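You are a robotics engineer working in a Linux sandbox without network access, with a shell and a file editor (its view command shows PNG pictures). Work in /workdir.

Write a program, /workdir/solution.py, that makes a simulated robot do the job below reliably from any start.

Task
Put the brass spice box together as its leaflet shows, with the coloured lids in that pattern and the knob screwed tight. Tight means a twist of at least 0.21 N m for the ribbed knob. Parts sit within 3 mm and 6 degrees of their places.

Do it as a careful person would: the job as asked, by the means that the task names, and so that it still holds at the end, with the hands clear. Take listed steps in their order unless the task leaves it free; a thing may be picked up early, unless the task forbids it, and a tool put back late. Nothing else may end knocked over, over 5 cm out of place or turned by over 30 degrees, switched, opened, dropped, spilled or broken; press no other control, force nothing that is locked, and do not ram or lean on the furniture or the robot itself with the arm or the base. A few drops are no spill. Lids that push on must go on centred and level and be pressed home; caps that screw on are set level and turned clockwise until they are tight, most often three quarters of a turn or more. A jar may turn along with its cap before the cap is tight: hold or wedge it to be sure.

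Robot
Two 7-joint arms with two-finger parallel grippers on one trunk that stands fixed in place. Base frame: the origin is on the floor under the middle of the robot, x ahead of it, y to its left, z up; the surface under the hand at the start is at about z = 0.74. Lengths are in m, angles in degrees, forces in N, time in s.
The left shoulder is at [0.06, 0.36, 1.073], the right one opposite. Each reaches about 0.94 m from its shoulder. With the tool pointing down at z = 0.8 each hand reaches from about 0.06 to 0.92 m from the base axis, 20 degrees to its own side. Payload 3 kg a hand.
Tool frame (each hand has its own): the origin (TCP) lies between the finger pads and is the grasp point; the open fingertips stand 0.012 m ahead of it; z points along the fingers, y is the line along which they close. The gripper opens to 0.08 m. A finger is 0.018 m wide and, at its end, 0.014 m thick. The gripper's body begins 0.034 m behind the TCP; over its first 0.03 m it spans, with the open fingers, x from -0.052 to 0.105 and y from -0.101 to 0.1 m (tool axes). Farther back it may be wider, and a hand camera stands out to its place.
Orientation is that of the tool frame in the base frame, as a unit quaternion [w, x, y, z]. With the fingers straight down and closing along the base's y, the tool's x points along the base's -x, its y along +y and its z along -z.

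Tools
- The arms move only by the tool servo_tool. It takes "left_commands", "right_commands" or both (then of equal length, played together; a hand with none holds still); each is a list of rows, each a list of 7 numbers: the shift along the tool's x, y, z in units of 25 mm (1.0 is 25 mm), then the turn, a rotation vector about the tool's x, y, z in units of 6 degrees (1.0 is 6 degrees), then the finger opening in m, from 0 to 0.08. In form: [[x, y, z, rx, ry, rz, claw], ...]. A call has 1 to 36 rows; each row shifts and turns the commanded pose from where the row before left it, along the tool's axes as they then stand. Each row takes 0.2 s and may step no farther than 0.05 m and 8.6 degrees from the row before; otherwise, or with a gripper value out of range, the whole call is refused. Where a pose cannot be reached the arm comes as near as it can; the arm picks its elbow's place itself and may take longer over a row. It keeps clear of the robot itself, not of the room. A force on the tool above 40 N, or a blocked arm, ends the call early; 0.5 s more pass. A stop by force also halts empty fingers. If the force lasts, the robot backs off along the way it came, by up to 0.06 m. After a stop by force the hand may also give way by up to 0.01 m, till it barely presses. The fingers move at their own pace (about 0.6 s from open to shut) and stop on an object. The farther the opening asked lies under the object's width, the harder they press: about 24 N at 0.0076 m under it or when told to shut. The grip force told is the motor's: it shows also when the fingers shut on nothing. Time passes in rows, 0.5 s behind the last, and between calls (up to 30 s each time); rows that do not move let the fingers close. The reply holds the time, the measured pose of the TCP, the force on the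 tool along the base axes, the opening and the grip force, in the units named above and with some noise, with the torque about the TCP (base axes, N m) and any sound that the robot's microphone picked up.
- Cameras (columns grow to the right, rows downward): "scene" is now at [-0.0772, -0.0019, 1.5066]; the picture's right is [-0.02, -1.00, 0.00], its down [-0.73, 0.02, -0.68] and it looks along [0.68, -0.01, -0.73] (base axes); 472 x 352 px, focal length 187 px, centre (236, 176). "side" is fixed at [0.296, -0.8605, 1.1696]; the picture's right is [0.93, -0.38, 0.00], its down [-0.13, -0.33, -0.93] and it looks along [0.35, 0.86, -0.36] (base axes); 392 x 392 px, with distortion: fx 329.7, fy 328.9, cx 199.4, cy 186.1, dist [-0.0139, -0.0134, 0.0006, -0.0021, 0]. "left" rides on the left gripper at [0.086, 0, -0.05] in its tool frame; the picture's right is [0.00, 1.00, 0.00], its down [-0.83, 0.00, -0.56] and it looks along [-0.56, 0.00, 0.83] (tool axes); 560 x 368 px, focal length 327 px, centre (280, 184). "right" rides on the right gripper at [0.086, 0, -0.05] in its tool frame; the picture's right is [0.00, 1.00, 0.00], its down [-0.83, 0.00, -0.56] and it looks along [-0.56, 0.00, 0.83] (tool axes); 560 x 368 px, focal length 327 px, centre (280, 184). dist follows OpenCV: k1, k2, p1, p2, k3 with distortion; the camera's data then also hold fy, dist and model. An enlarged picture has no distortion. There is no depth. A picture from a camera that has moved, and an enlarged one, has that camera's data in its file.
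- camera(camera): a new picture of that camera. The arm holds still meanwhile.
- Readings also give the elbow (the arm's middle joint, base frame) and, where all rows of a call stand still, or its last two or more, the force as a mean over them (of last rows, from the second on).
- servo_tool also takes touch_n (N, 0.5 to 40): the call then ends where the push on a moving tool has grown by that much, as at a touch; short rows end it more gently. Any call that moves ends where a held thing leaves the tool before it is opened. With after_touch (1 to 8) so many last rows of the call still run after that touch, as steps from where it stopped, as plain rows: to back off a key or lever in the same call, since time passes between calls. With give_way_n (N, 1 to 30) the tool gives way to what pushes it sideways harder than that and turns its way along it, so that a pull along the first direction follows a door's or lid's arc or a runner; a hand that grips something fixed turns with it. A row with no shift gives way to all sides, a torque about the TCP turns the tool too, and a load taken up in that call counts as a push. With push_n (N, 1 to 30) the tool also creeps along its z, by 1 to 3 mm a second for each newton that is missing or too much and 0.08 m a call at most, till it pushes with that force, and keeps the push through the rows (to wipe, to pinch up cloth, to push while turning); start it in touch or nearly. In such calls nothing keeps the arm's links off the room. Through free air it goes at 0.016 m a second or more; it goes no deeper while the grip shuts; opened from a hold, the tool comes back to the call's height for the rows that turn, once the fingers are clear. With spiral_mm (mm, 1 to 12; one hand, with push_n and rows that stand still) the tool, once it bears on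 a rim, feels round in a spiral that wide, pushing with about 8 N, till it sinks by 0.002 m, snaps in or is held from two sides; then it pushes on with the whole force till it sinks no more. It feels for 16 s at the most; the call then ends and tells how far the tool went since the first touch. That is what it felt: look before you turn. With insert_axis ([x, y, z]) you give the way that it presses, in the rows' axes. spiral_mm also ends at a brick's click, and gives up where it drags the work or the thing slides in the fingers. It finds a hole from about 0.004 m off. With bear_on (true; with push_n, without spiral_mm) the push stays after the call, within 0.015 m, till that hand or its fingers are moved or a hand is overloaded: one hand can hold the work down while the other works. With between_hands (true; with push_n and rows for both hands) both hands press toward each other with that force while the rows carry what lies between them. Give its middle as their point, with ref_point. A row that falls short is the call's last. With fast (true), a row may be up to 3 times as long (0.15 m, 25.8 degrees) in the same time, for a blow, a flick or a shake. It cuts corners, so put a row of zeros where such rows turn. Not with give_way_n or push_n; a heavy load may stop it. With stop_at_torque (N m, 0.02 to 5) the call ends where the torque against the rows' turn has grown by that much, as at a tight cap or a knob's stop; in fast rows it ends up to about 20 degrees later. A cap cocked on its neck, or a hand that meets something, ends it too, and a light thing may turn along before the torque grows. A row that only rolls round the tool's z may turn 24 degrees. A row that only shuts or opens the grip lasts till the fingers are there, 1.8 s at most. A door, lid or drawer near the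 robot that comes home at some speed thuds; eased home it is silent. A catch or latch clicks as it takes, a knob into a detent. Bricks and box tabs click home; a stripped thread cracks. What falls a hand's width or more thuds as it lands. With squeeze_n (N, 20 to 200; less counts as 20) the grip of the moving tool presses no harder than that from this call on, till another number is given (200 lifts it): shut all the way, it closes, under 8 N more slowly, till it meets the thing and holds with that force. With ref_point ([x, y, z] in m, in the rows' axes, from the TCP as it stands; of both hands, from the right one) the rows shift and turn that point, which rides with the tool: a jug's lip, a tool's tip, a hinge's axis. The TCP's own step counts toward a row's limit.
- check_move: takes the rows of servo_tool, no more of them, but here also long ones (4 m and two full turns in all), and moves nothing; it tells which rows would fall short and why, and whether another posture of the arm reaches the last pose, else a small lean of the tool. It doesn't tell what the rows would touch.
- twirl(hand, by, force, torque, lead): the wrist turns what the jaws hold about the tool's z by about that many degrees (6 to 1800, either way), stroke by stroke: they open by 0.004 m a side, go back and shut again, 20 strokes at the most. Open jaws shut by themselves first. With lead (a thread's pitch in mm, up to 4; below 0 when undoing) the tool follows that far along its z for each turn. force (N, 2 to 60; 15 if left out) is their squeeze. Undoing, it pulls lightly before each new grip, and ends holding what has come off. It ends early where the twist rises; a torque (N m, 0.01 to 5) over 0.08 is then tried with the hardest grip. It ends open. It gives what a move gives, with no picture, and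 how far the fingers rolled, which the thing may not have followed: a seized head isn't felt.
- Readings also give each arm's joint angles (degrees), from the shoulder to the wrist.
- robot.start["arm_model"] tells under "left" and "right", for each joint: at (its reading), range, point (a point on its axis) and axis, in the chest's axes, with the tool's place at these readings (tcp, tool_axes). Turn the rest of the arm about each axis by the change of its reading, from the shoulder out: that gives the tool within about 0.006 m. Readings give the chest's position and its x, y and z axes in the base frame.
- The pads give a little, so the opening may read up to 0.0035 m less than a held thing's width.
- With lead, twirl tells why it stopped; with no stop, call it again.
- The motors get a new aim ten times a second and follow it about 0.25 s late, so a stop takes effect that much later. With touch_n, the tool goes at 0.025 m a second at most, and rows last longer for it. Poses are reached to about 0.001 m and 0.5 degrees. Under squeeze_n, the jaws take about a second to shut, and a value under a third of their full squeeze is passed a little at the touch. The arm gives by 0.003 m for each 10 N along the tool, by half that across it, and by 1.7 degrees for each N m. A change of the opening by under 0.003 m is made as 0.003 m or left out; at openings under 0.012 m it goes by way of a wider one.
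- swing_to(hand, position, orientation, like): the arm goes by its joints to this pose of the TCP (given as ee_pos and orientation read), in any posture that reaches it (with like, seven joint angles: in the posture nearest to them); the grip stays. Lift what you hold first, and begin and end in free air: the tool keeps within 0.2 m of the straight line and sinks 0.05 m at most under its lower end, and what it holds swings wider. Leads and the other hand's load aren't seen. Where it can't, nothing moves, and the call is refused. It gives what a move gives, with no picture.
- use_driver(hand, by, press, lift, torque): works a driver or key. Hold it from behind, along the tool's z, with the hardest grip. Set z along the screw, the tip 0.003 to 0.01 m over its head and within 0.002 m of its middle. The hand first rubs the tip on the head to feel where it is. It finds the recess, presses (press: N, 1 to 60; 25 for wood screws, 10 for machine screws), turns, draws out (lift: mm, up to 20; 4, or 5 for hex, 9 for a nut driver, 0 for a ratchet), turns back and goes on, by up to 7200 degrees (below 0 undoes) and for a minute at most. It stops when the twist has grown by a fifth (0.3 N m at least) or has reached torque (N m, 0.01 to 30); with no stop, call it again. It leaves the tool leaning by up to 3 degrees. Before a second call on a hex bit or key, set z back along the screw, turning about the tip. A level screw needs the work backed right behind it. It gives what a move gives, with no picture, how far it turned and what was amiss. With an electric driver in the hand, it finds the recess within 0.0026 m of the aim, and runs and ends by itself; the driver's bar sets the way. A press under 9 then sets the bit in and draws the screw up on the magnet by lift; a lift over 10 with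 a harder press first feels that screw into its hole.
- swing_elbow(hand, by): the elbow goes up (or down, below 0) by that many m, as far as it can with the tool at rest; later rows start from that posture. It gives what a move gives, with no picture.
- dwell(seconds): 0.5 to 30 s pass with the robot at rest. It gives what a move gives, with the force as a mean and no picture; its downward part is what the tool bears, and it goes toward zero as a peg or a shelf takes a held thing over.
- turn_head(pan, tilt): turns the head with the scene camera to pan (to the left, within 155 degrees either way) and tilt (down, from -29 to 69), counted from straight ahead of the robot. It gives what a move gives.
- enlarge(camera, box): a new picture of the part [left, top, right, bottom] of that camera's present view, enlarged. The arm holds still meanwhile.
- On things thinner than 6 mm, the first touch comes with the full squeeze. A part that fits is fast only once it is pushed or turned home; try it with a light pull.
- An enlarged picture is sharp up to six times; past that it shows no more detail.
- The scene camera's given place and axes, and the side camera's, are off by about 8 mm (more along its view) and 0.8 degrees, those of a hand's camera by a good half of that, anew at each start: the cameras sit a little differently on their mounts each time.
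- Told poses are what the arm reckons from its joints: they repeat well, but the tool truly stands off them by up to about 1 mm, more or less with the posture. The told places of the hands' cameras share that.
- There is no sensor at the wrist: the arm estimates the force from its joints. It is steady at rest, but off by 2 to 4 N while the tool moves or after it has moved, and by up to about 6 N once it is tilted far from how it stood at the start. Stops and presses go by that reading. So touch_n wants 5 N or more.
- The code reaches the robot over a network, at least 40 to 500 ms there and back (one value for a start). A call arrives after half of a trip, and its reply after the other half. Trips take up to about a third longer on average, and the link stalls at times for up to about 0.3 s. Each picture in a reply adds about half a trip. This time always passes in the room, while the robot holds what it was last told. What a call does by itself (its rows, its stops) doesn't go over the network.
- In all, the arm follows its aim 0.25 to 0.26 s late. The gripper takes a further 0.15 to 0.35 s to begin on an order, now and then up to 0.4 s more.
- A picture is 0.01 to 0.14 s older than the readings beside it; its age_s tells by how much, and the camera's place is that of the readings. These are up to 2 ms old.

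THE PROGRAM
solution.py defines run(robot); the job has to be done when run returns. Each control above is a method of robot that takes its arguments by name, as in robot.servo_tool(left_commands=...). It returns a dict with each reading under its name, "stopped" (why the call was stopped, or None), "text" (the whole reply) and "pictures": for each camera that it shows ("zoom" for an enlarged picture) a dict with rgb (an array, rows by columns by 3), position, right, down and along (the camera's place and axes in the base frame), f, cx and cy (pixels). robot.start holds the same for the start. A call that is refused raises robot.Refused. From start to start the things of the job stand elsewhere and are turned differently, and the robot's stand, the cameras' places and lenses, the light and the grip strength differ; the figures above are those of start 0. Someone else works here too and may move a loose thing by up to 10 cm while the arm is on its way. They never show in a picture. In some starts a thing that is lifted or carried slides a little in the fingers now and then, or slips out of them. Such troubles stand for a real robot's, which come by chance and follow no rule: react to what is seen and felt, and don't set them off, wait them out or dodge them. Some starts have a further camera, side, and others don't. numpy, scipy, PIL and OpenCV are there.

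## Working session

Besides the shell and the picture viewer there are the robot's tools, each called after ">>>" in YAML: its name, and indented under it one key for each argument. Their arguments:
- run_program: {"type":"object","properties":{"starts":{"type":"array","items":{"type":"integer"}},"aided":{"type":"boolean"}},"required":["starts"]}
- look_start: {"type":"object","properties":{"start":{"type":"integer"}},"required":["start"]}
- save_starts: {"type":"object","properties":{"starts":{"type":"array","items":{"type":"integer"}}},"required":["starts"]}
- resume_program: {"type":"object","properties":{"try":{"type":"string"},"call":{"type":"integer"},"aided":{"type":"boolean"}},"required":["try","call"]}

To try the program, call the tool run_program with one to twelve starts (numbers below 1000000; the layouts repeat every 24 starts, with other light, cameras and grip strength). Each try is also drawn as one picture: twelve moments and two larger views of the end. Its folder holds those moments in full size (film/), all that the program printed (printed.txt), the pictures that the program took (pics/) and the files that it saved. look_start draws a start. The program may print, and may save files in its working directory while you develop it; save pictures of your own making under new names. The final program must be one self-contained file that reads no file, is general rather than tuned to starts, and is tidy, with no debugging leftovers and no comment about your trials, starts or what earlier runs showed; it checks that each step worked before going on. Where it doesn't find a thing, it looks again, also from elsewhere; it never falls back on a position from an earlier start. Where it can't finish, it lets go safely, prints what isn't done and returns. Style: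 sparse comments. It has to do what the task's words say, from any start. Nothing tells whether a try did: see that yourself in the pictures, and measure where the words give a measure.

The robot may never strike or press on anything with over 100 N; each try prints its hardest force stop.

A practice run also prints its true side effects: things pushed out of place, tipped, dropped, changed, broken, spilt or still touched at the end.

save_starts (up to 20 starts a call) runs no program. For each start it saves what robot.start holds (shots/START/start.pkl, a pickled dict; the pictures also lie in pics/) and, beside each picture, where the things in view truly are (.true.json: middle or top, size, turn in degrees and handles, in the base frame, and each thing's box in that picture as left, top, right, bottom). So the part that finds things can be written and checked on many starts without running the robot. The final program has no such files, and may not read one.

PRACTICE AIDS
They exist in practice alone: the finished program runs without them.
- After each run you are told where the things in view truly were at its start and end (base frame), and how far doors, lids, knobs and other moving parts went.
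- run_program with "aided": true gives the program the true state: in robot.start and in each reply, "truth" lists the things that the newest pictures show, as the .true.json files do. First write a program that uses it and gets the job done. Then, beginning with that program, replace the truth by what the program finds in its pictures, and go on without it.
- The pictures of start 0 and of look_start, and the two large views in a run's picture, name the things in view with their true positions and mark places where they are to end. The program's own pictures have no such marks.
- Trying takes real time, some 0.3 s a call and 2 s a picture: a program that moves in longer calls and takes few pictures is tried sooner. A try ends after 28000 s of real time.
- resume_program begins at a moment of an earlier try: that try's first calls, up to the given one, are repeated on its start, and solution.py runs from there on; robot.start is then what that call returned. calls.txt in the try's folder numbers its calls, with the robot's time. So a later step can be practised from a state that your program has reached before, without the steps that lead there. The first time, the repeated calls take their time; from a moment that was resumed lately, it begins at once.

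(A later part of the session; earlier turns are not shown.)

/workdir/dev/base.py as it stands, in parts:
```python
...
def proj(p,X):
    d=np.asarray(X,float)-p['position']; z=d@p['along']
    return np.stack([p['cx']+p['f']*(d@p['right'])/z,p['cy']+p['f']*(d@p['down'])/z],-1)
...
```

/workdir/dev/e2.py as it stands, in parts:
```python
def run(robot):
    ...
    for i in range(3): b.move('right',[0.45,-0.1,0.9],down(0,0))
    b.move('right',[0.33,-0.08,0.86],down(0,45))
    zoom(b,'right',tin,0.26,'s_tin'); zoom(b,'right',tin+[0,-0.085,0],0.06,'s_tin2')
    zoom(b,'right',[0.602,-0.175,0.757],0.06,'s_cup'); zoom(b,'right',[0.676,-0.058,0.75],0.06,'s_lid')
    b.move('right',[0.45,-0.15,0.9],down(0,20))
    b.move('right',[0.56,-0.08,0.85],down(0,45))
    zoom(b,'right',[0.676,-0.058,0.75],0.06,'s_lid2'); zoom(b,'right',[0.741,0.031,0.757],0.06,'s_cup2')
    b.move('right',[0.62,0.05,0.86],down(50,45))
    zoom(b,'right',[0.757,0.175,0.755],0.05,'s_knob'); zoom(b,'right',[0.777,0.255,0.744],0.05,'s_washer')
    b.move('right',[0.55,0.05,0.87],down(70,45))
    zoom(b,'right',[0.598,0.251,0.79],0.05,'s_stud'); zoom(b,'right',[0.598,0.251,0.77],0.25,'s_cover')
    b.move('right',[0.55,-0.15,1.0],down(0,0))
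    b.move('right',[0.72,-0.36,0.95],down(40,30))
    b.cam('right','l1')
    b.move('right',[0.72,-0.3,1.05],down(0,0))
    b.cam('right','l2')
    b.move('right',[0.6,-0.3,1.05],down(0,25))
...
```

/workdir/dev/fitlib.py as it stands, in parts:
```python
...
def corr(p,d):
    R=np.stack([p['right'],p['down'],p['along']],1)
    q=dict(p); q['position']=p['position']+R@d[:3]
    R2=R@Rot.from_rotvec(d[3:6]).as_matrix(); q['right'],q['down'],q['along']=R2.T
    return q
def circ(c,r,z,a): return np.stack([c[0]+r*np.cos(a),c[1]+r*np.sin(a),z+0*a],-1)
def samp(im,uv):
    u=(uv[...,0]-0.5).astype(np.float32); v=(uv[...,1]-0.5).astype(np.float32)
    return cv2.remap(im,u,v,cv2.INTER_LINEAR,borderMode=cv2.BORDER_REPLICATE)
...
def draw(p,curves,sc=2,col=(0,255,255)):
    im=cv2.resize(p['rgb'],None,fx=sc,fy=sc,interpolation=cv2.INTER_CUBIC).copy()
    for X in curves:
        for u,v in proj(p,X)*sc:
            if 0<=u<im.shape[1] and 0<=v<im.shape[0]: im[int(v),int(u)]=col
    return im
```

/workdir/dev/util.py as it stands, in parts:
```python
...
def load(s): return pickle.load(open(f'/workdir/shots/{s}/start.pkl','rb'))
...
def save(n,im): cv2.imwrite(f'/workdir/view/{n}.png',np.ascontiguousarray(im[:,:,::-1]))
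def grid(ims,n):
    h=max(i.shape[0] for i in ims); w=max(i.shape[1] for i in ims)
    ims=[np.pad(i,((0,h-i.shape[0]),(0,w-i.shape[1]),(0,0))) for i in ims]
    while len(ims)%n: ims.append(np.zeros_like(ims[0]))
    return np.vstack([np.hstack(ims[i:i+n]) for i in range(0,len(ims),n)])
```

View /workdir/view/a.png

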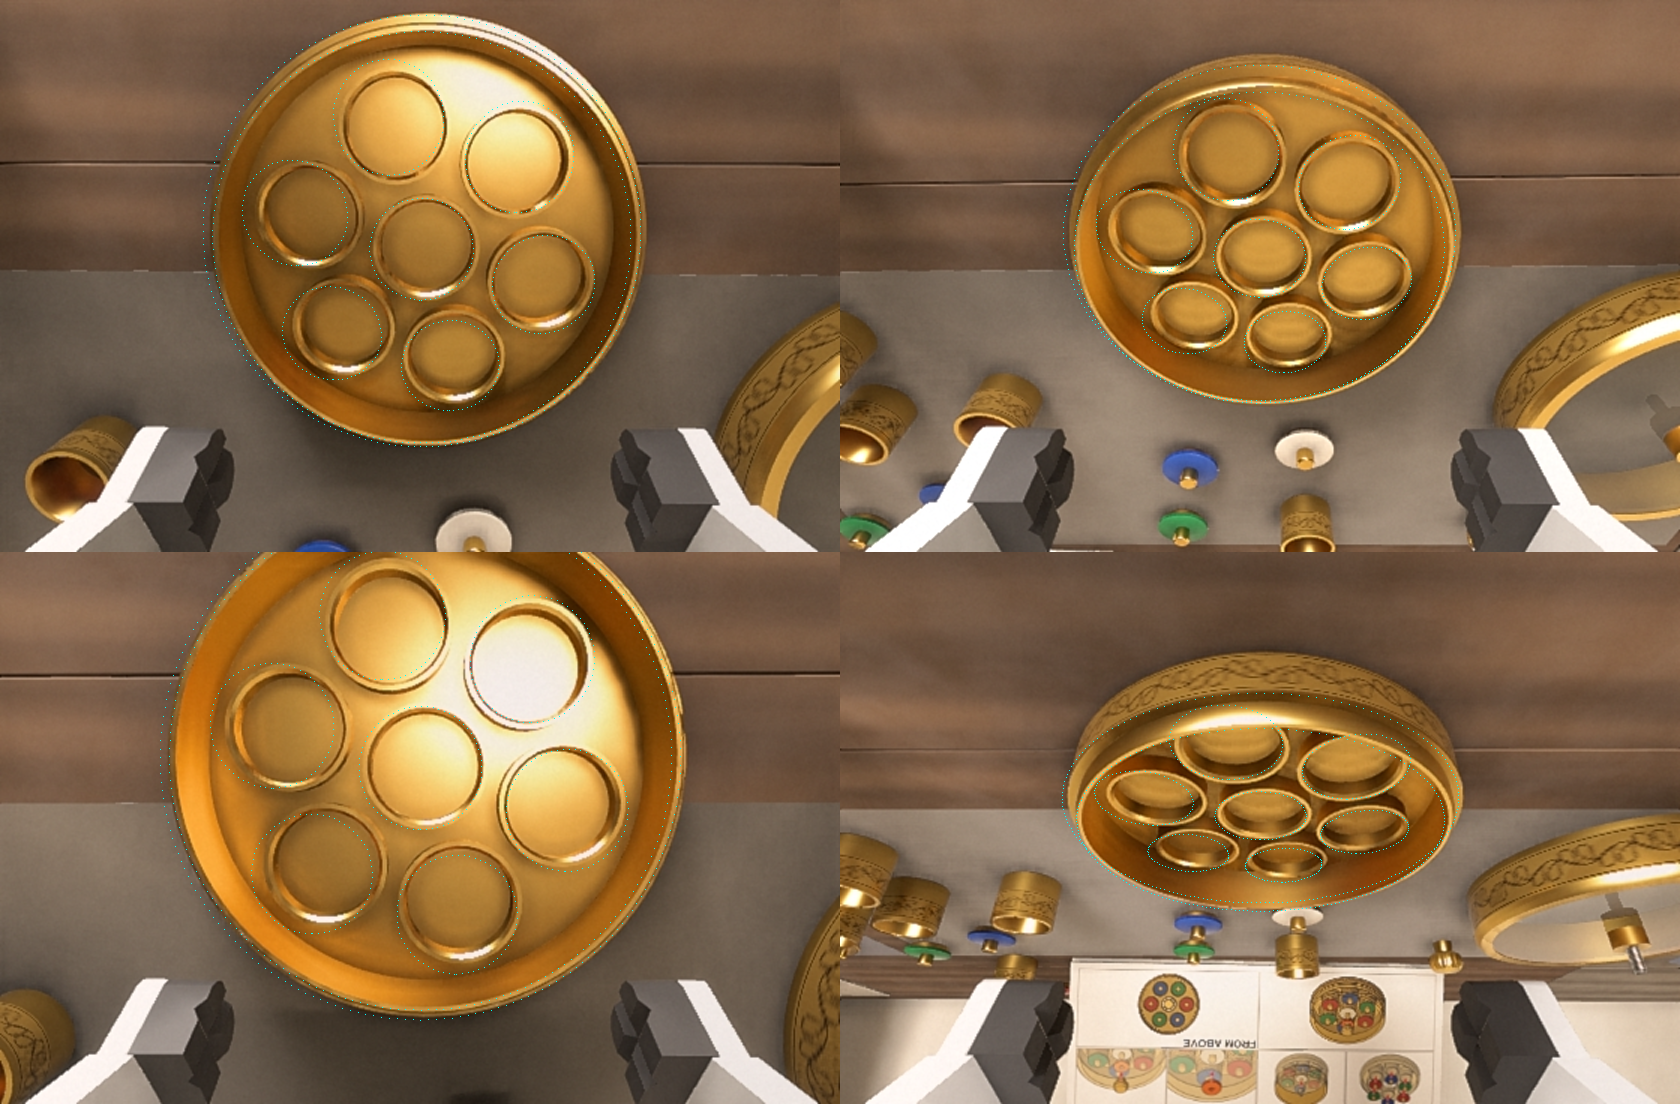

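```bash
cd /workdir/dev; cat > fit1.py <<'E'
from fitlib import *
d='../runs/004_start0/'
L=lambda n: pickle.load(open(d+n+'.pkl','rb'))[0]
V=[L(f'tin{k}') for k in range(8)]
a=np.linspace(0,2*np.pi,90)
def curves(x):
    c=x[6:8]; yaw,pitch,rs,zs,rr,rs2,rr2=x[8:15]
    cs=[c]+[c+pitch*np.array([np.cos(t),np.sin(t)]) for t in yaw+np.radians(np.arange(6)*60)]
    return [circ(c,rr,0.771,a),circ(c,rr2,0.771,a)]+[circ(q,rs,zs,a[::2]) for q in cs]+[circ(q,rs2,zs,a[::2]) for q in cs]
x=np.array([0.004,0,0,0,0,0,0.485,-0.001,np.radians(14),0.0575,0.0245,0.753,0.088,0.0225,0.0895])
G=[]
for p in V:
    g=cv2.GaussianBlur(p['rgb'].astype(np.float32),(0,0),0.7); G.append((cv2.Sobel(g,-1,1,0)/8,cv2.Sobel(g,-1,0,1)/8))
from scipy.optimize import minimize
sc=np.array([1e-3]*3+[3e-3]*3+[1e-3,1e-3,0.01]+[5e-4]*6)
def score(x,M):
    s=0
    for p,m in zip(V,M):
        uv=proj(corr(p,x[:6]),np.vstack(curves(x)))
        s+=map_coordinates(m,[uv[:,1]-.5,uv[:,0]-.5],order=1).mean()
    return -s
for sig,free in [(3,9),(1.5,10),(0.7,15),(0.01,15)]:
    M=[cv2.GaussianBlur(np.sqrt(np.sqrt((gx**2+gy**2).sum(2))),(0,0),sig) for gx,gy in G]
    f=lambda u: score(x+np.r_[u,np.zeros(15-free)]*sc,M)
    r=minimize(f,np.zeros(free),method='BFGS',options=dict(eps=0.05)); x=x+np.r_[r.x,np.zeros(15-free)]*sc
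    print(r.fun,np.round(x[:3]*1e3,2),np.round(np.degrees(x[3:6]),2),np.round(x[6:8],4),np.degrees(x[8]).round(2),np.round(x[9:]*1e3,2))
np.save('cal0r.npy',x[:6])
save('a',grid([draw(corr(V[k],x[:6]),curves(x),3)[100:800,400:1300] for k in [3,6]],2))
E
python3 fit1.py
```

```text
-33.03458 [ 0.21  1.03 -0.74] [-0.23 -0.53 -0.  ] [ 0.4857 -0.0008] 14.39 [ 57.5  24.5 753.   88.   22.5  89.5]
-38.265663 [0.22 0.7  1.86] [-0.24 -0.55 -0.02] [ 0.4858 -0.0009] 14.3 [ 54.89  24.5  753.    88.    22.5   89.5 ]
-42.306507 [-0.88 -1.97  2.8 ] [-0.86 -0.42 -0.08] [ 0.4856 -0.0014] 14.36 [ 54.71  22.43 751.58  88.14  22.47  90.25]
-43.60344 [-0.95 -2.01  2.81] [-0.87 -0.42 -0.1 ] [ 0.4855 -0.0016] 14.27 [ 54.78  22.39 751.57  88.03  22.39  90.27]
```

View /workdir/view/a.png

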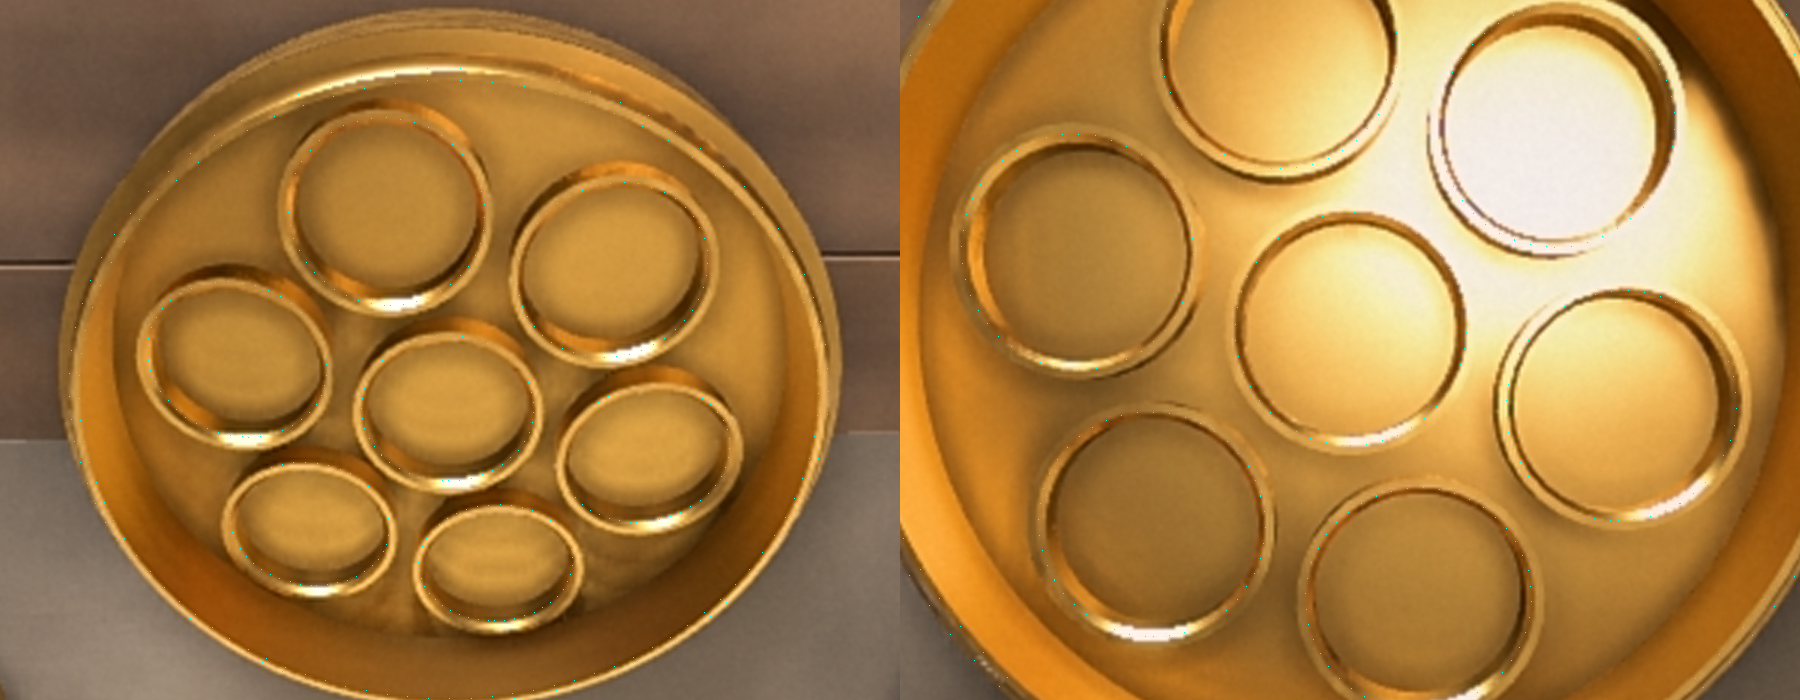

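```bash
cd /workdir/dev; cat > prof.py <<'E'
from fitlib import *
def side(p,c,r0,r1,z0,z1,res):
    v=np.array(c[:2])-p['position'][:2]; v/=np.linalg.norm(v); t=np.array([v[1],-v[0]])
    rs=np.arange(r0,r1,res); zs=np.arange(z1,z0,-res)
    X=np.zeros((len(zs),len(rs),3)); X[...,:2]=np.array(c[:2])+rs[None,:,None]*t; X[...,2]=zs[:,None]
    im=samp(p['rgb'],proj(p,X)).copy()
    for z in np.arange(np.ceil(z0*500)/500,z1,0.002):
        y=int((z1-z)/res); im[y,::6]=(0,255,255)
        cv2.putText(im,f'{(z-0.74)*1000:.0f}',(0,y+4),0,0.4,(255,255,255),1)
    for r in np.arange(np.ceil(r0*500)/500,r1,0.002):
        x=int((r-r0)/res); im[::6,x]=(0,255,255)
        if round(r*1000)%4==0: cv2.putText(im,f'{r*1000:.0f}',(x-8,12),0,0.4,(255,255,255),1)
    return im
if __name__=='__main__':
    d='../runs/004_start0/'; cal=np.load('cal0r.npy')
    L=lambda n: corr(pickle.load(open(d+n+'.pkl','rb'))[0],cal)
    ims=[side(L('s_lid2'),[0.676,-0.058],-0.025,0.025,0.732,0.772,8e-5),side(L('s_cup2'),[0.741,0.031],-0.025,0.025,0.738,0.778,8e-5),
     side(L('s_knob'),[0.744,0.171],-0.025,0.025,0.735,0.775,8e-5),side(L('s_washer'),[0.764,0.260],-0.025,0.025,0.73,0.77,8e-5),side(L('s_stud'),[0.598,0.251],-0.025,0.025,0.772,0.812,8e-5),side(L('s_tin2'),[0.4855,-0.0016],0.06,0.11,0.738,0.778,8e-5)]
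    save('a',grid(ims,3))
E
python3 prof.py
```

```text
(no output)
```

View /workdir/view/a.png

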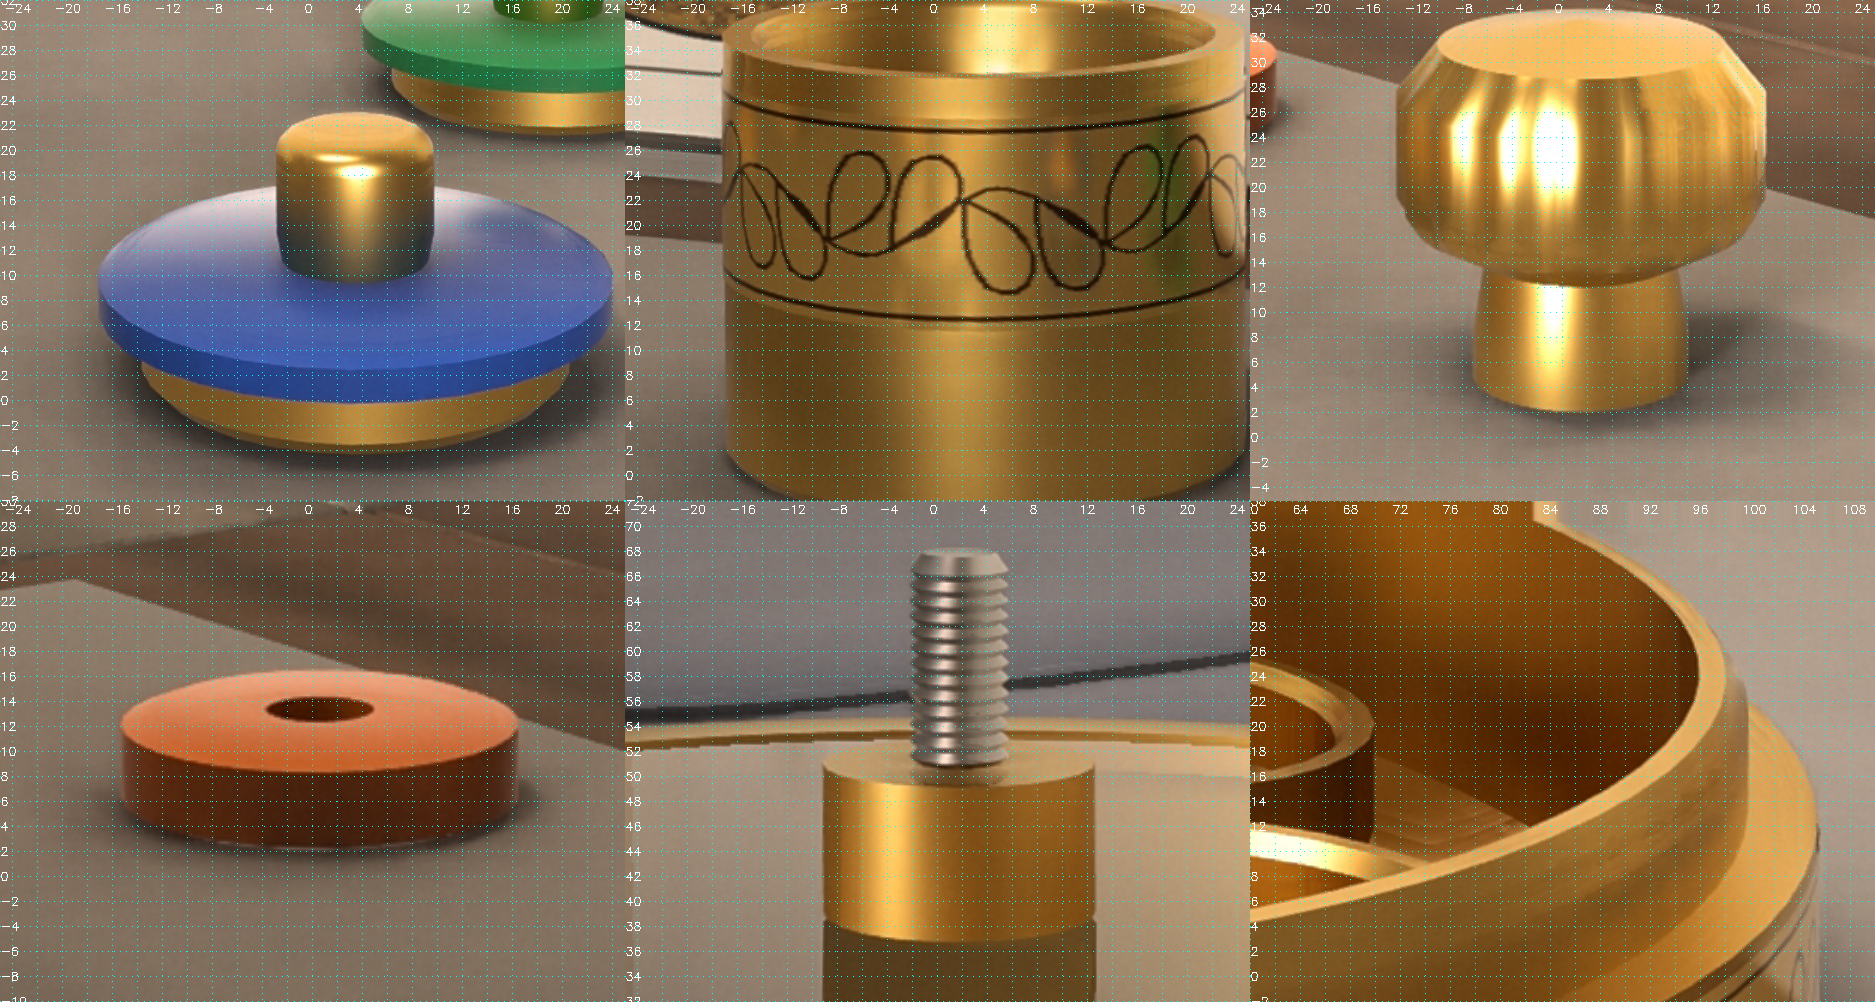

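```bash
cd /workdir; cat > dev/arm0.py <<'E'
import numpy as np, cv2, pickle, time
from scipy.spatial.transform import Rotation as Rot
DOWN=np.diag([-1.,1,-1])
def frame(yaw,lean):
    return (Rot.from_rotvec([lean[1],-lean[0],0],degrees=True)*Rot.from_euler('z',yaw,degrees=True)).as_matrix()@DOWN
def pose(p,yaw=0,lean=(0,0)): return np.array([*p,yaw,*lean],float)
def unit(a): return np.array([np.cos(np.radians(a)),np.sin(np.radians(a))])
class IO:
    def __init__(s,robot): s.robot=robot; s.last=robot.start
    def call(s,name,**kw):
        s.last=getattr(s.robot,name)(**kw); return s.last
class Arm:
    def __init__(s,io,side):
        s.io,s.side=io,side; s.sign=1 if side=='left' else -1
        s.shoulder=np.array([0.06,0.36*s.sign]); s.claw=min(0.08,s.read('opening')); s.aim=np.zeros(6); s.aim=s.pose()
    def read(s,k): return s.io.last[f'{s.side}_{k}']
    def pose(s):
        w,x,y,z=s.read('orientation'); R=Rot.from_quat([x,y,z,w]).as_matrix()
        h=R[:2,2]; n=np.linalg.norm(h); lean=h/max(n,1e-9)*np.degrees(np.arctan2(n,-R[2,2]))
        F=frame(0,lean); M=F.T@R; yaw=-np.degrees(np.arctan2(M[1,0],M[0,0]))
        yaw=s.aim[3]+(yaw-s.aim[3]+180)%360-180
        return pose(s.read('ee_pos'),yaw,lean)
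    def bearing(s,p): d=np.array(p[:2])-s.shoulder; return np.degrees(np.arctan2(d[1],d[0]))
    def move(s,goal,claw=None,step=0.04,hold=0,**kw):
        if claw is not None: s.claw=claw
        d=goal-s.aim
        n=max(1,int(np.ceil(max(np.linalg.norm(d[:3])/step,np.linalg.norm(d[3:])/8))))
        P=[s.aim+d*i/n for i in range(n+1)]+[goal]*hold
        rows=[]
        for a,b in zip(P,P[1:]):
            Ra,Rb=frame(a[3],a[4:]),frame(b[3],b[4:])
            rows.append([float(v) for v in (*(Ra.T@(b[:3]-a[:3])/0.025),*(Rot.from_matrix(Ra.T@Rb).as_rotvec(degrees=True)/6),s.claw)])
        s.aim=goal.copy()
        while rows:
            r=s.io.call('servo_tool',**{s.side+'_commands':rows[:36]},**kw); rows=rows[36:]
            if r['stopped']: break
        e=s.pose()-goal
        print('move',s.side,np.round(goal,4).tolist(),'err',np.round(e[:3]*1000,1),np.round(e[3:],2),'F',s.read('wrist_force'),s.read('wrist_torque')[2],'op',s.read('opening'),s.read('gripper_force'),r['stopped'],'t',r['clock'],s.read('joint angles'))
        if r['stopped'] or np.linalg.norm(e[:3])>0.005 or np.linalg.norm(e[3:])>3:
            print('   !!',[l for l in r['text'].split('\n') if not l.startswith(('left_','right_','chest','head','clock'))]); s.aim=s.pose()
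        return r
    def cam(s,name=None,box=None):
        r=s.io.call('camera',camera=s.side) if box is None else s.io.call('enlarge',camera=s.side,box=box)
        p=r['pictures']['zoom' if box is not None else s.side]; p['side']=s.side; p['tool']=s.pose(); p['opening']=s.read('opening')
        if name: pickle.dump(p,open(name+'.pkl','wb'))
        return p
E
cat > dev/e3.py <<'E'
def run(robot):
    io=IO(robot); L,R=Arm(io,'left'),Arm(io,'right')
    T=robot.start['truth']; pickle.dump(T,open('truth.pkl','wb'))
    tin=np.array([t['centre'] for t in T if 'tin' in t['name']][0]); cov=np.array([t['centre'] for t in T if 'cover' in t['name']][0])
    L.move(pose([0.4,0.45,1.05]))
    for a,c in ((R,tin),(L,cov)):
        sg=a.sign
        a.move(pose([0.45,0.22*sg,1.06],0,(-25,0)),hold=1); a.cam(f'{a.side}_s0')
        a.move(pose([0.68,0.22*sg,1.1],0,(-5,0)),hold=1); a.cam(f'{a.side}_s1')
        az=a.bearing(c); d=np.linalg.norm(c[:2]-a.shoulder); P=a.shoulder+unit(az)*min(d,0.66)
        for k,(dy,z,back) in enumerate([(90,0.93,0.04),(0,0.86,0.0),(-90,0.93,0.04),(-180,0.86,0.0)]):
            yaw=az+sg*dy
            a.move(pose([*(P-back*unit(yaw)),z],yaw),hold=1); a.cam(f'{a.side}_c{k}')
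        if a is R:
            for nm in ('spice cup','lid'):
                c=min([t['centre'] for t in T if nm in t['name']],key=lambda c:abs(np.linalg.norm(np.array(c[:2])-a.shoulder)-0.6))
                a.move(pose([c[0],c[1],0.84],a.bearing(c)+(120 if nm=='lid' else 20)),hold=1); a.cam(f'{a.side}_{nm[-3:]}')
            a.move(pose([0.4,-0.45,1.05]))
E
cat dev/arm0.py dev/e3.py > solution.py
```

```text
(no output)
```

>>> run_program:
  starts: [0,1,2,3,4,5]
  aided: true

```text
start 0: the program crashed; ended at 4 s after 3 calls; force stops 0; side effects: none; picture: runs/005_start0/film.png
truly, at the start (base frame, m): round spice tin middle [0.485, -0.001, 0.755], turned 14.0 degrees; spice cup middle [0.741, 0.031, 0.757], turned -170.0 degrees; spice cup middle [0.546, -0.264, 0.757], turned 83.0 degrees; spice cup middle [0.611, -0.266, 0.757], turned 71.0 degrees; spice cup middle [0.602, -0.175, 0.757], turned 74.0 degrees; spice cup middle [0.637, -0.343, 0.757], turned 154.0 degrees; spice cup middle [0.376, -0.217, 0.757], turned 130.0 degrees; spice cup middle [0.815, -0.278, 0.757], turned 46.0 degrees; white cup lid middle [0.653, 0.027, 0.75], turned 79.0 degrees; red cup lid middle [0.396, -0.301, 0.75], turned -120.0 degrees; green cup lid middle [0.759, -0.072, 0.75], turned 61.0 degrees; blue cup lid middle [0.717, -0.259, 0.75], turned 178.0 degrees; red cup lid middle [0.942, -0.275, 0.75], turned -29.0 degrees; green cup lid middle [0.765, -0.349, 0.75], turned -14.0 degrees; blue cup lid middle [0.676, -0.058, 0.75], turned -164.0 degrees; glazed cover middle [0.598, 0.251, 0.773], turned -89.0 degrees
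truly, at the end (base frame, m): round spice tin middle [0.485, -0.001, 0.755], turned 14.0 degrees; spice cup middle [0.741, 0.031, 0.757], turned -170.0 degrees; spice cup middle [0.546, -0.264, 0.757], turned 83.0 degrees; spice cup middle [0.611, -0.266, 0.757], turned 71.0 degrees; spice cup middle [0.602, -0.175, 0.757], turned 74.0 degrees; spice cup middle [0.637, -0.343, 0.757], turned 154.0 degrees; spice cup middle [0.376, -0.217, 0.757], turned 130.0 degrees; spice cup middle [0.815, -0.278, 0.757], turned 46.0 degrees; white cup lid middle [0.653, 0.027, 0.75], turned 79.0 degrees; red cup lid middle [0.396, -0.301, 0.75], turned -120.0 degrees; green cup lid middle [0.759, -0.072, 0.75], turned 61.0 degrees; blue cup lid middle [0.717, -0.259, 0.75], turned 178.0 degrees; red cup lid middle [0.942, -0.275, 0.75], turned -29.0 degrees; green cup lid middle [0.765, -0.349, 0.75], turned -14.0 degrees; blue cup lid middle [0.676, -0.058, 0.75], turned -164.0 degrees; glazed cover middle [0.598, 0.251, 0.773], turned -89.0 degrees
move left [0.4, 0.45, 1.05, 0.0, 0.0, 0.0] err [-0.3  0.3 -0.3] [ 0.    0.11 -0.11] F [-0.5, -2.9, -1.6] -0.23 op 0.0802 0.2 None t 2.4 [1.0, -35.3, -15.2, 154.5, -10.0, 60.2, -6.6]
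move right [0.45, -0.22, 1.06, 0.0, -25.0, 0.0] err [-0.1 -0.2  0.4] [ 0.23 -0.07 -0.17] F [0.8, -0.5, 2.8] -0.12 op 0.0802 0.1 None t 4.0 [8.4, -7.5, 7.8, 126.2, 7.6, 85.5, 13.5]
Traceback (most recent call last):
  File "solution.py", line 54, in run
    a.move(pose([0.45,0.22*sg,1.06],0,(-25,0)),hold=1); a.cam(f'{a.side}_s0')
                                                        ~~~~~^^^^^^^^^^^^^^^^
  File "solution.py", line 44, in cam
    p=r['pictures']['zoom' if box is not None else s.side]; p['side']=s.side; p['tool']=s.pose(); p['opening']=s.read('opening')
                                                                                        ~~~~~~^^
  File "solution.py", line 18, in pose
    w,x,y,z=s.read('orientation'); R=Rot.from_quat([x,y,z,w]).as_matrix()
            ~~~~~~^^^^^^^^^^^^^^^
  File "solution.py", line 16, in read
    def read(s,k): return s.io.last[f'{s.side}_{k}']
                          ~~~~~~~~~^^^^^^^^^^^^^^^^^
KeyError: 'right_orientation'

start 1: the program crashed; ended at 5 s after 3 calls; force stops 0; side effects: none; picture: runs/005_start1/film.png
truly, at the start (base frame, m): round spice tin middle [0.465, -0.033, 0.755], turned 3.0 degrees; spice cup middle [0.547, -0.19, 0.757], turned 11.0 degrees; spice cup middle [0.633, -0.175, 0.757], turned 171.0 degrees; spice cup middle [0.713, -0.38, 0.757], turned -117.0 degrees; spice cup middle [0.68, -0.239, 0.757], turned -89.0 degrees; spice cup middle [0.383, -0.194, 0.757], turned 161.0 degrees; spice cup middle [0.357, -0.299, 0.757], turned 8.0 degrees; spice cup middle [0.862, -0.303, 0.757], turned 6.0 degrees; white cup lid middle [0.744, -0.185, 0.75], turned 78.0 degrees; red cup lid middle [0.534, -0.315, 0.75], turned 133.0 degrees; green cup lid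 middle [0.754, -0.257, 0.75], turned 125.0 degrees; blue cup lid middle [0.75, -0.08, 0.75], turned 10.0 degrees; red cup lid middle [0.816, -0.407, 0.75], turned 69.0 degrees; green cup lid middle [0.614, -0.357, 0.75], turned 42.0 degrees; blue cup lid middle [0.67, -0.04, 0.75], turned 13.0 degrees; glazed cover middle [0.595, 0.197, 0.773], turned -86.0 degrees
truly, at the end (base frame, m): round spice tin middle [0.465, -0.033, 0.755], turned 3.0 degrees; spice cup middle [0.547, -0.19, 0.757], turned 11.0 degrees; spice cup middle [0.633, -0.175, 0.757], turned 171.0 degrees; spice cup middle [0.713, -0.38, 0.757], turned -117.0 degrees; spice cup middle [0.68, -0.239, 0.757], turned -89.0 degrees; spice cup middle [0.383, -0.194, 0.757], turned 161.0 degrees; spice cup middle [0.357, -0.299, 0.757], turned 8.0 degrees; spice cup middle [0.862, -0.303, 0.757], turned 6.0 degrees; white cup lid middle [0.744, -0.185, 0.75], turned 78.0 degrees; red cup lid middle [0.534, -0.315, 0.75], turned 133.0 degrees; green cup lid middle [0.754, -0.257, 0.75], turned 125.0 degrees; blue cup lid middle [0.75, -0.08, 0.75], turned 10.0 degrees; red cup lid middle [0.816, -0.407, 0.75], turned 69.0 degrees; green cup lid middle [0.614, -0.357, 0.75], turned 42.0 degrees; blue cup lid middle [0.67, -0.04, 0.75], turned 13.0 degrees; glazed cover middle [0.595, 0.197, 0.773], turned -86.0 degrees
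move left [0.4, 0.45, 1.05, 0.0, 0.0, 0.0] err [ 0.  -0.6 -1.1] [ 0.    0.11 -0.11] F [1.3, -0.6, -0.2] 0.05 op 0.0799 0.1 None t 2.9 [0.2, -35.2, -14.5, 154.7, -9.4, 59.9, -7.0]
move right [0.45, -0.22, 1.06, 0.0, -25.0, 0.0] err [-0.1  0.3 -0.1] [-0.23 -0.18 -0.18] F [-0.6, -1.5, 1.3] 0.04 op 0.0799 0.0 None t 4.7 [6.7, -7.3, 9.6, 126.1, 7.7, 85.6, 13.8]
Traceback (most recent call last):
  File "solution.py", line 54, in run
    a.move(pose([0.45,0.22*sg,1.06],0,(-25,0)),hold=1); a.cam(f'{a.side}_s0')
                                                        ~~~~~^^^^^^^^^^^^^^^^
  File "solution.py", line 44, in cam
    p=r['pictures']['zoom' if box is not None else s.side]; p['side']=s.side; p['tool']=s.pose(); p['opening']=s.read('opening')
                                                                                        ~~~~~~^^
  File "solution.py", line 18, in pose
    w,x,y,z=s.read('orientation'); R=Rot.from_quat([x,y,z,w]).as_matrix()
            ~~~~~~^^^^^^^^^^^^^^^
  File "solution.py", line 16, in read
    def read(s,k): return s.io.last[f'{s.side}_{k}']
                          ~~~~~~~~~^^^^^^^^^^^^^^^^^
KeyError: 'right_orientation'

start 2: the program crashed; ended at 4 s after 3 calls; force stops 0; side effects: none; picture: runs/005_start2/film.png
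truly, at the start (base frame, m): round spice tin middle [0.607, 0.1, 0.755], turned -90.0 degrees; spice cup middle [0.465, -0.032, 0.757], turned 80.0 degrees; spice cup middle [0.642, -0.077, 0.757], turned -115.0 degrees; spice cup middle [0.578, -0.23, 0.757], turned 91.0 degrees; spice cup middle [0.67, -0.25, 0.757], turned -140.0 degrees; spice cup middle [0.44, -0.2, 0.757], turned 147.0 degrees; spice cup middle [0.463, -0.277, 0.757], turned 53.0 degrees; spice cup middle [0.335, 0.002, 0.757], turned 99.0 degrees; white cup lid middle [0.751, 0.204, 0.75], turned -22.0 degrees; red cup lid middle [0.638, -0.165, 0.75], turned -117.0 degrees; green cup lid middle [0.772, 0.015, 0.75], turned 8.0 degrees; blue cup lid middle [0.443, 0.063, 0.75], turned 39.0 degrees; red cup lid middle [0.755, -0.122, 0.75], turned -76.0 degrees; green cup lid middle [0.778, -0.224, 0.75], turned -124.0 degrees; blue cup lid middle [0.74, -0.055, 0.75], turned -102.0 degrees; glazed cover middle [0.632, 0.346, 0.773], turned -89.0 degrees
truly, at the end (base frame, m): round spice tin middle [0.607, 0.1, 0.755], turned -90.0 degrees; spice cup middle [0.465, -0.032, 0.757], turned 80.0 degrees; spice cup middle [0.642, -0.077, 0.757], turned -115.0 degrees; spice cup middle [0.578, -0.23, 0.757], turned 91.0 degrees; spice cup middle [0.67, -0.25, 0.757], turned -140.0 degrees; spice cup middle [0.44, -0.2, 0.757], turned 147.0 degrees; spice cup middle [0.463, -0.277, 0.757], turned 53.0 degrees; spice cup middle [0.335, 0.002, 0.757], turned 99.0 degrees; white cup lid middle [0.751, 0.204, 0.75], turned -22.0 degrees; red cup lid middle [0.638, -0.165, 0.75], turned -117.0 degrees; green cup lid middle [0.772, 0.015, 0.75], turned 8.0 degrees; blue cup lid middle [0.443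, 0.063, 0.75], turned 39.0 degrees; red cup lid middle [0.755, -0.122, 0.75], turned -76.0 degrees; green cup lid middle [0.778, -0.224, 0.75], turned -124.0 degrees; blue cup lid middle [0.74, -0.055, 0.75], turned -102.0 degrees; glazed cover middle [0.632, 0.346, 0.773], turned -89.0 degrees
move left [0.4, 0.45, 1.05, 0.0, 0.0, 0.0] err [-1.  -0.5  0. ] [0.   0.11 0.  ] F [0.3, -1.1, 0.4] 0.02 op 0.08 0.0 None t 1.9 [-7.0, -34.6, -7.4, 154.8, -4.8, 59.6, -10.7]
move right [0.45, -0.22, 1.06, 0.0, -25.0, 0.0] err [0.3 0.4 0.9] [-0.12 -0.07 -0.09] F [-0.2, 1.1, 0.6] 0.11 op 0.08 0.0 None t 3.9 [11.6, -7.3, 4.7, 126.0, 7.3, 85.5, 14.0]
Traceback (most recent call last):
  File "solution.py", line 54, in run
    a.move(pose([0.45,0.22*sg,1.06],0,(-25,0)),hold=1); a.cam(f'{a.side}_s0')
                                                        ~~~~~^^^^^^^^^^^^^^^^
  File "solution.py", line 44, in cam
    p=r['pictures']['zoom' if box is not None else s.side]; p['side']=s.side; p['tool']=s.pose(); p['opening']=s.read('opening')
                                                                                        ~~~~~~^^
  File "solution.py", line 18, in pose
    w,x,y,z=s.read('orientation'); R=Rot.from_quat([x,y,z,w]).as_matrix()
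            ~~~~~~^^^^^^^^^^^^^^^
  File "solution.py", line 16, in read
    def read(s,k): return s.io.last[f'{s.side}_{k}']
                          ~~~~~~~~~^^^^^^^^^^^^^^^^^
KeyError: 'right_orientation'

start 3: the program crashed; ended at 5 s after 3 calls; force stops 0; side effects: none; picture: runs/005_start3/film.png
truly, at the start (base frame, m): round spice tin middle [0.569, 0.053, 0.755], turned -97.0 degrees; spice cup middle [0.402, -0.315, 0.757], turned 99.0 degrees; spice cup middle [0.739, -0.079, 0.757], turned -46.0 degrees; spice cup middle [0.531, -0.213, 0.757], turned -103.0 degrees; spice cup middle [0.439, -0.131, 0.757], turned -123.0 degrees; spice cup middle [0.699, -0.243, 0.757], turned -167.0 degrees; spice cup middle [0.349, -0.214, 0.757], turned -110.0 degrees; spice cup middle [0.849, -0.229, 0.757], turned 49.0 degrees; white cup lid middle [0.684, -0.176, 0.75], turned 7.0 degrees; red cup lid middle [0.612, -0.135, 0.75], turned 115.0 degrees; green cup lid middle [0.75, -0.153, 0.75], turned -170.0 degrees; blue cup lid middle [0.742, 0.014, 0.75], turned -98.0 degrees; red cup lid middle [0.873, -0.319, 0.75], turned -157.0 degrees; green cup lid middle [0.798, -0.307, 0.75], turned -9.0 degrees; blue cup lid middle [0.561, -0.282, 0.75], turned 76.0 degrees; glazed cover middle [0.577, 0.291, 0.773], turned -85.0 degrees
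truly, at the end (base frame, m): round spice tin middle [0.569, 0.053, 0.755], turned -97.0 degrees; spice cup middle [0.402, -0.315, 0.757], turned 99.0 degrees; spice cup middle [0.739, -0.079, 0.757], turned -46.0 degrees; spice cup middle [0.531, -0.213, 0.757], turned -103.0 degrees; spice cup middle [0.439, -0.131, 0.757], turned -123.0 degrees; spice cup middle [0.699, -0.243, 0.757], turned -167.0 degrees; spice cup middle [0.349, -0.214, 0.757], turned -110.0 degrees; spice cup middle [0.849, -0.229, 0.757], turned 49.0 degrees; white cup lid middle [0.684, -0.176, 0.75], turned 7.0 degrees; red cup lid middle [0.612, -0.135, 0.75], turned 115.0 degrees; green cup lid middle [0.75, -0.153, 0.75], turned -170.0 degrees; blue cup lid middle [0.742, 0.014, 0.75], turned -98.0 degrees; red cup lid middle [0.873, -0.319, 0.75], turned -157.0 degrees; green cup lid middle [0.798, -0.307, 0.75], turned -9.0 degrees; blue cup lid middle [0.561, -0.282, 0.75], turned 76.0 degrees; glazed cover middle [0.577, 0.291, 0.773], turned -85.0 degrees
move left [0.4, 0.45, 1.05, 0.0, 0.0, 0.0] err [-0.1 -0.2 -0.6] [-0.23  0.23 -0.  ] F [0.4, -1.5, 1.6] 0.02 op 0.0799 0.0 None t 2.0 [-5.4, -34.7, -9.1, 154.8, -5.9, 59.5, -10.1]
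move right [0.45, -0.22, 1.06, 0.0, -25.0, 0.0] err [-0.3  0.   0.1] [-0.23  0.18 -0.06] F [-0.7, 1.2, -0.5] 0.04 op 0.0799 0.1 None t 4.2 [10.1, -7.6, 6.2, 126.4, 7.4, 85.1, 14.1]
Traceback (most recent call last):
  File "solution.py", line 54, in run
    a.move(pose([0.45,0.22*sg,1.06],0,(-25,0)),hold=1); a.cam(f'{a.side}_s0')
                                                        ~~~~~^^^^^^^^^^^^^^^^
  File "solution.py", line 44, in cam
    p=r['pictures']['zoom' if box is not None else s.side]; p['side']=s.side; p['tool']=s.pose(); p['opening']=s.read('opening')
                                                                                        ~~~~~~^^
  File "solution.py", line 18, in pose
    w,x,y,z=s.read('orientation'); R=Rot.from_quat([x,y,z,w]).as_matrix()
            ~~~~~~^^^^^^^^^^^^^^^
  File "solution.py", line 16, in read
    def read(s,k): return s.io.last[f'{s.side}_{k}']
                          ~~~~~~~~~^^^^^^^^^^^^^^^^^
KeyError: 'right_orientation'

start 4: the program crashed; ended at 5 s after 3 calls; force stops 0; side effects: none; picture: runs/005_start4/film.png
truly, at the start (base frame, m): round spice tin middle [0.657, 0.05, 0.755], turned -90.0 degrees; spice cup middle [0.661, -0.136, 0.757], turned -4.0 degrees; spice cup middle [0.591, -0.228, 0.757], turned -59.0 degrees; spice cup middle [0.587, -0.307, 0.757], turned 38.0 degrees; spice cup middle [0.454, -0.203, 0.757], turned -120.0 degrees; spice cup middle [0.591, -0.131, 0.757], turned 113.0 degrees; spice cup middle [0.518, -0.304, 0.757], turned 5.0 degrees; spice cup middle [0.733, -0.137, 0.757], turned -21.0 degrees; white cup lid middle [0.799, -0.046, 0.75], turned 114.0 degrees; red cup lid middle [0.476, -0.05, 0.75], turned -163.0 degrees; green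 cup lid middle [0.662, -0.288, 0.75], turned 9.0 degrees; blue cup lid middle [0.801, 0.07, 0.75], turned -62.0 degrees; red cup lid middle [0.878, -0.24, 0.75], turned 53.0 degrees; green cup lid middle [0.734, -0.31, 0.75], turned 20.0 degrees; blue cup lid middle [0.751, -0.237, 0.75], turned 32.0 degrees; glazed cover middle [0.622, 0.28, 0.773], turned -79.0 degrees
truly, at the end (base frame, m): round spice tin middle [0.657, 0.05, 0.755], turned -90.0 degrees; spice cup middle [0.661, -0.136, 0.757], turned -4.0 degrees; spice cup middle [0.591, -0.228, 0.757], turned -59.0 degrees; spice cup middle [0.587, -0.307, 0.757], turned 38.0 degrees; spice cup middle [0.454, -0.203, 0.757], turned -120.0 degrees; spice cup middle [0.591, -0.131, 0.757], turned 113.0 degrees; spice cup middle [0.518, -0.304, 0.757], turned 5.0 degrees; spice cup middle [0.733, -0.137, 0.757], turned -21.0 degrees; white cup lid middle [0.799, -0.046, 0.75], turned 114.0 degrees; red cup lid middle [0.476, -0.05, 0.75], turned -163.0 degrees; green cup lid middle [0.662, -0.288, 0.75], turned 9.0 degrees; blue cup lid middle [0.801, 0.07, 0.75], turned -62.0 degrees; red cup lid middle [0.878, -0.24, 0.75], turned 53.0 degrees; green cup lid middle [0.734, -0.31, 0.75], turned 20.0 degrees; blue cup lid middle [0.751, -0.237, 0.75], turned 32.0 degrees; glazed cover middle [0.622, 0.28, 0.773], turned -79.0 degrees
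move left [0.4, 0.45, 1.05, 0.0, 0.0, 0.0] err [ 1.  -0.4  0. ] [ 0.11 -0.11  0.23] F [0.3, -0.3, 1.0] 0.18 op 0.08 0.1 None t 3.0 [-2.2, -34.6, -12.0, 154.4, -8.0, 60.0, -7.9]
move right [0.45, -0.22, 1.06, 0.0, -25.0, 0.0] err [-0.3 -0.3  0.1] [ 0.    0.04 -0.23] F [0.9, 1.8, 1.3] 0.02 op 0.08 0.1 None t 4.7 [10.8, -7.4, 5.5, 126.2, 7.3, 85.4, 13.9]
Traceback (most recent call last):
  File "solution.py", line 54, in run
    a.move(pose([0.45,0.22*sg,1.06],0,(-25,0)),hold=1); a.cam(f'{a.side}_s0')
                                                        ~~~~~^^^^^^^^^^^^^^^^
  File "solution.py", line 44, in cam
    p=r['pictures']['zoom' if box is not None else s.side]; p['side']=s.side; p['tool']=s.pose(); p['opening']=s.read('opening')
                                                                                        ~~~~~~^^
  File "solution.py", line 18, in pose
    w,x,y,z=s.read('orientation'); R=Rot.from_quat([x,y,z,w]).as_matrix()
            ~~~~~~^^^^^^^^^^^^^^^
  File "solution.py", line 16, in read
    def read(s,k): return s.io.last[f'{s.side}_{k}']
                          ~~~~~~~~~^^^^^^^^^^^^^^^^^
KeyError: 'right_orientation'

start 5: the program crashed; ended at 4 s after 3 calls; force stops 0; side effects: none; picture: runs/005_start5/film.png
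truly, at the start (base frame, m): round spice tin middle [0.58, 0.008, 0.755], turned -83.0 degrees; spice cup middle [0.417, -0.062, 0.757], turned 146.0 degrees; spice cup middle [0.693, -0.145, 0.757], turned -171.0 degrees; spice cup middle [0.53, -0.265, 0.757], turned -19.0 degrees; spice cup middle [0.741, -0.053, 0.757], turned -73.0 degrees; spice cup middle [0.722, -0.262, 0.757], turned 126.0 degrees; spice cup middle [0.554, -0.351, 0.757], turned 85.0 degrees; spice cup middle [0.645, -0.276, 0.757], turned 102.0 degrees; white cup lid middle [0.909, -0.257, 0.75], turned -85.0 degrees; red cup lid middle [0.375, -0.24, 0.75], turned 159.0 degrees; green cup lid middle [0.552, -0.184, 0.75], turned -15.0 degrees; blue cup lid middle [0.76, 0.069, 0.75], turned 51.0 degrees; red cup lid middle [0.83, -0.277, 0.75], turned 24.0 degrees; green cup lid middle [0.667, -0.349, 0.75], turned -34.0 degrees; blue cup lid middle [0.761, -0.171, 0.75], turned 105.0 degrees; glazed cover middle [0.607, 0.245, 0.773], turned -90.0 degrees
truly, at the end (base frame, m): round spice tin middle [0.58, 0.008, 0.755], turned -83.0 degrees; spice cup middle [0.417, -0.062, 0.757], turned 146.0 degrees; spice cup middle [0.693, -0.145, 0.757], turned -171.0 degrees; spice cup middle [0.53, -0.265, 0.757], turned -19.0 degrees; spice cup middle [0.741, -0.053, 0.757], turned -73.0 degrees; spice cup middle [0.722, -0.262, 0.757], turned 126.0 degrees; spice cup middle [0.554, -0.351, 0.757], turned 85.0 degrees; spice cup middle [0.645, -0.276, 0.757], turned 102.0 degrees; white cup lid middle [0.909, -0.257, 0.75], turned -85.0 degrees; red cup lid middle [0.375, -0.24, 0.75], turned 159.0 degrees; green cup lid middle [0.552, -0.184, 0.75], turned -15.0 degrees; blue cup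 lid middle [0.76, 0.069, 0.75], turned 51.0 degrees; red cup lid middle [0.83, -0.277, 0.75], turned 24.0 degrees; green cup lid middle [0.667, -0.349, 0.75], turned -34.0 degrees; blue cup lid middle [0.761, -0.171, 0.75], turned 105.0 degrees; glazed cover middle [0.607, 0.245, 0.773], turned -90.0 degrees
move left [0.4, 0.45, 1.05, 0.0, 0.0, 0.0] err [-0.3  0.1  0.1] [-0.11  0.11 -0.23] F [0.0, -0.2, 0.8] 0.02 op 0.08 0.1 None t 2.0 [-3.6, -34.9, -10.9, 154.7, -7.0, 59.8, -9.2]
move right [0.45, -0.22, 1.06, 0.0, -25.0, 0.0] err [-0.5 -0.2  0.6] [-0.12  0.04  0.26] F [0.4, 2.0, -0.1] 0.13 op 0.08 0.0 None t 3.6 [8.8, -7.6, 7.2, 126.3, 7.8, 85.4, 13.6]
Traceback (most recent call last):
  File "solution.py", line 54, in run
    a.move(pose([0.45,0.22*sg,1.06],0,(-25,0)),hold=1); a.cam(f'{a.side}_s0')
                                                        ~~~~~^^^^^^^^^^^^^^^^
  File "solution.py", line 44, in cam
    p=r['pictures']['zoom' if box is not None else s.side]; p['side']=s.side; p['tool']=s.pose(); p['opening']=s.read('opening')
                                                                                        ~~~~~~^^
  File "solution.py", line 18, in pose
    w,x,y,z=s.read('orientation'); R=Rot.from_quat([x,y,z,w]).as_matrix()
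            ~~~~~~^^^^^^^^^^^^^^^
  File "solution.py", line 16, in read
    def read(s,k): return s.io.last[f'{s.side}_{k}']
                          ~~~~~~~~~^^^^^^^^^^^^^^^^^
KeyError: 'right_orientation'
```

```bash
cd /workdir; ls runs
```

```text
003_start0
004_start0
005_start0
005_start1
005_start2
005_start3
005_start4
005_start5
```

```bash
cd /workdir; python3 - <<'E'
s=open('dev/arm0.py').read()
s=s.replace("s.last=getattr(s.robot,name)(**kw); return s.last","r=getattr(s.robot,name)(**kw)\n        if 'left_ee_pos' in r: s.last=r\n        return r")
s=s.replace("DOWN=","def print(*a):\n    with open('log.txt','a') as f: f.write(' '.join(map(str,a))+'\\n')\nDOWN=",1)
open('dev/arm0.py','w').write(s)
E
cat dev/arm0.py dev/e3.py > solution.py
```

```text
(no output)
```

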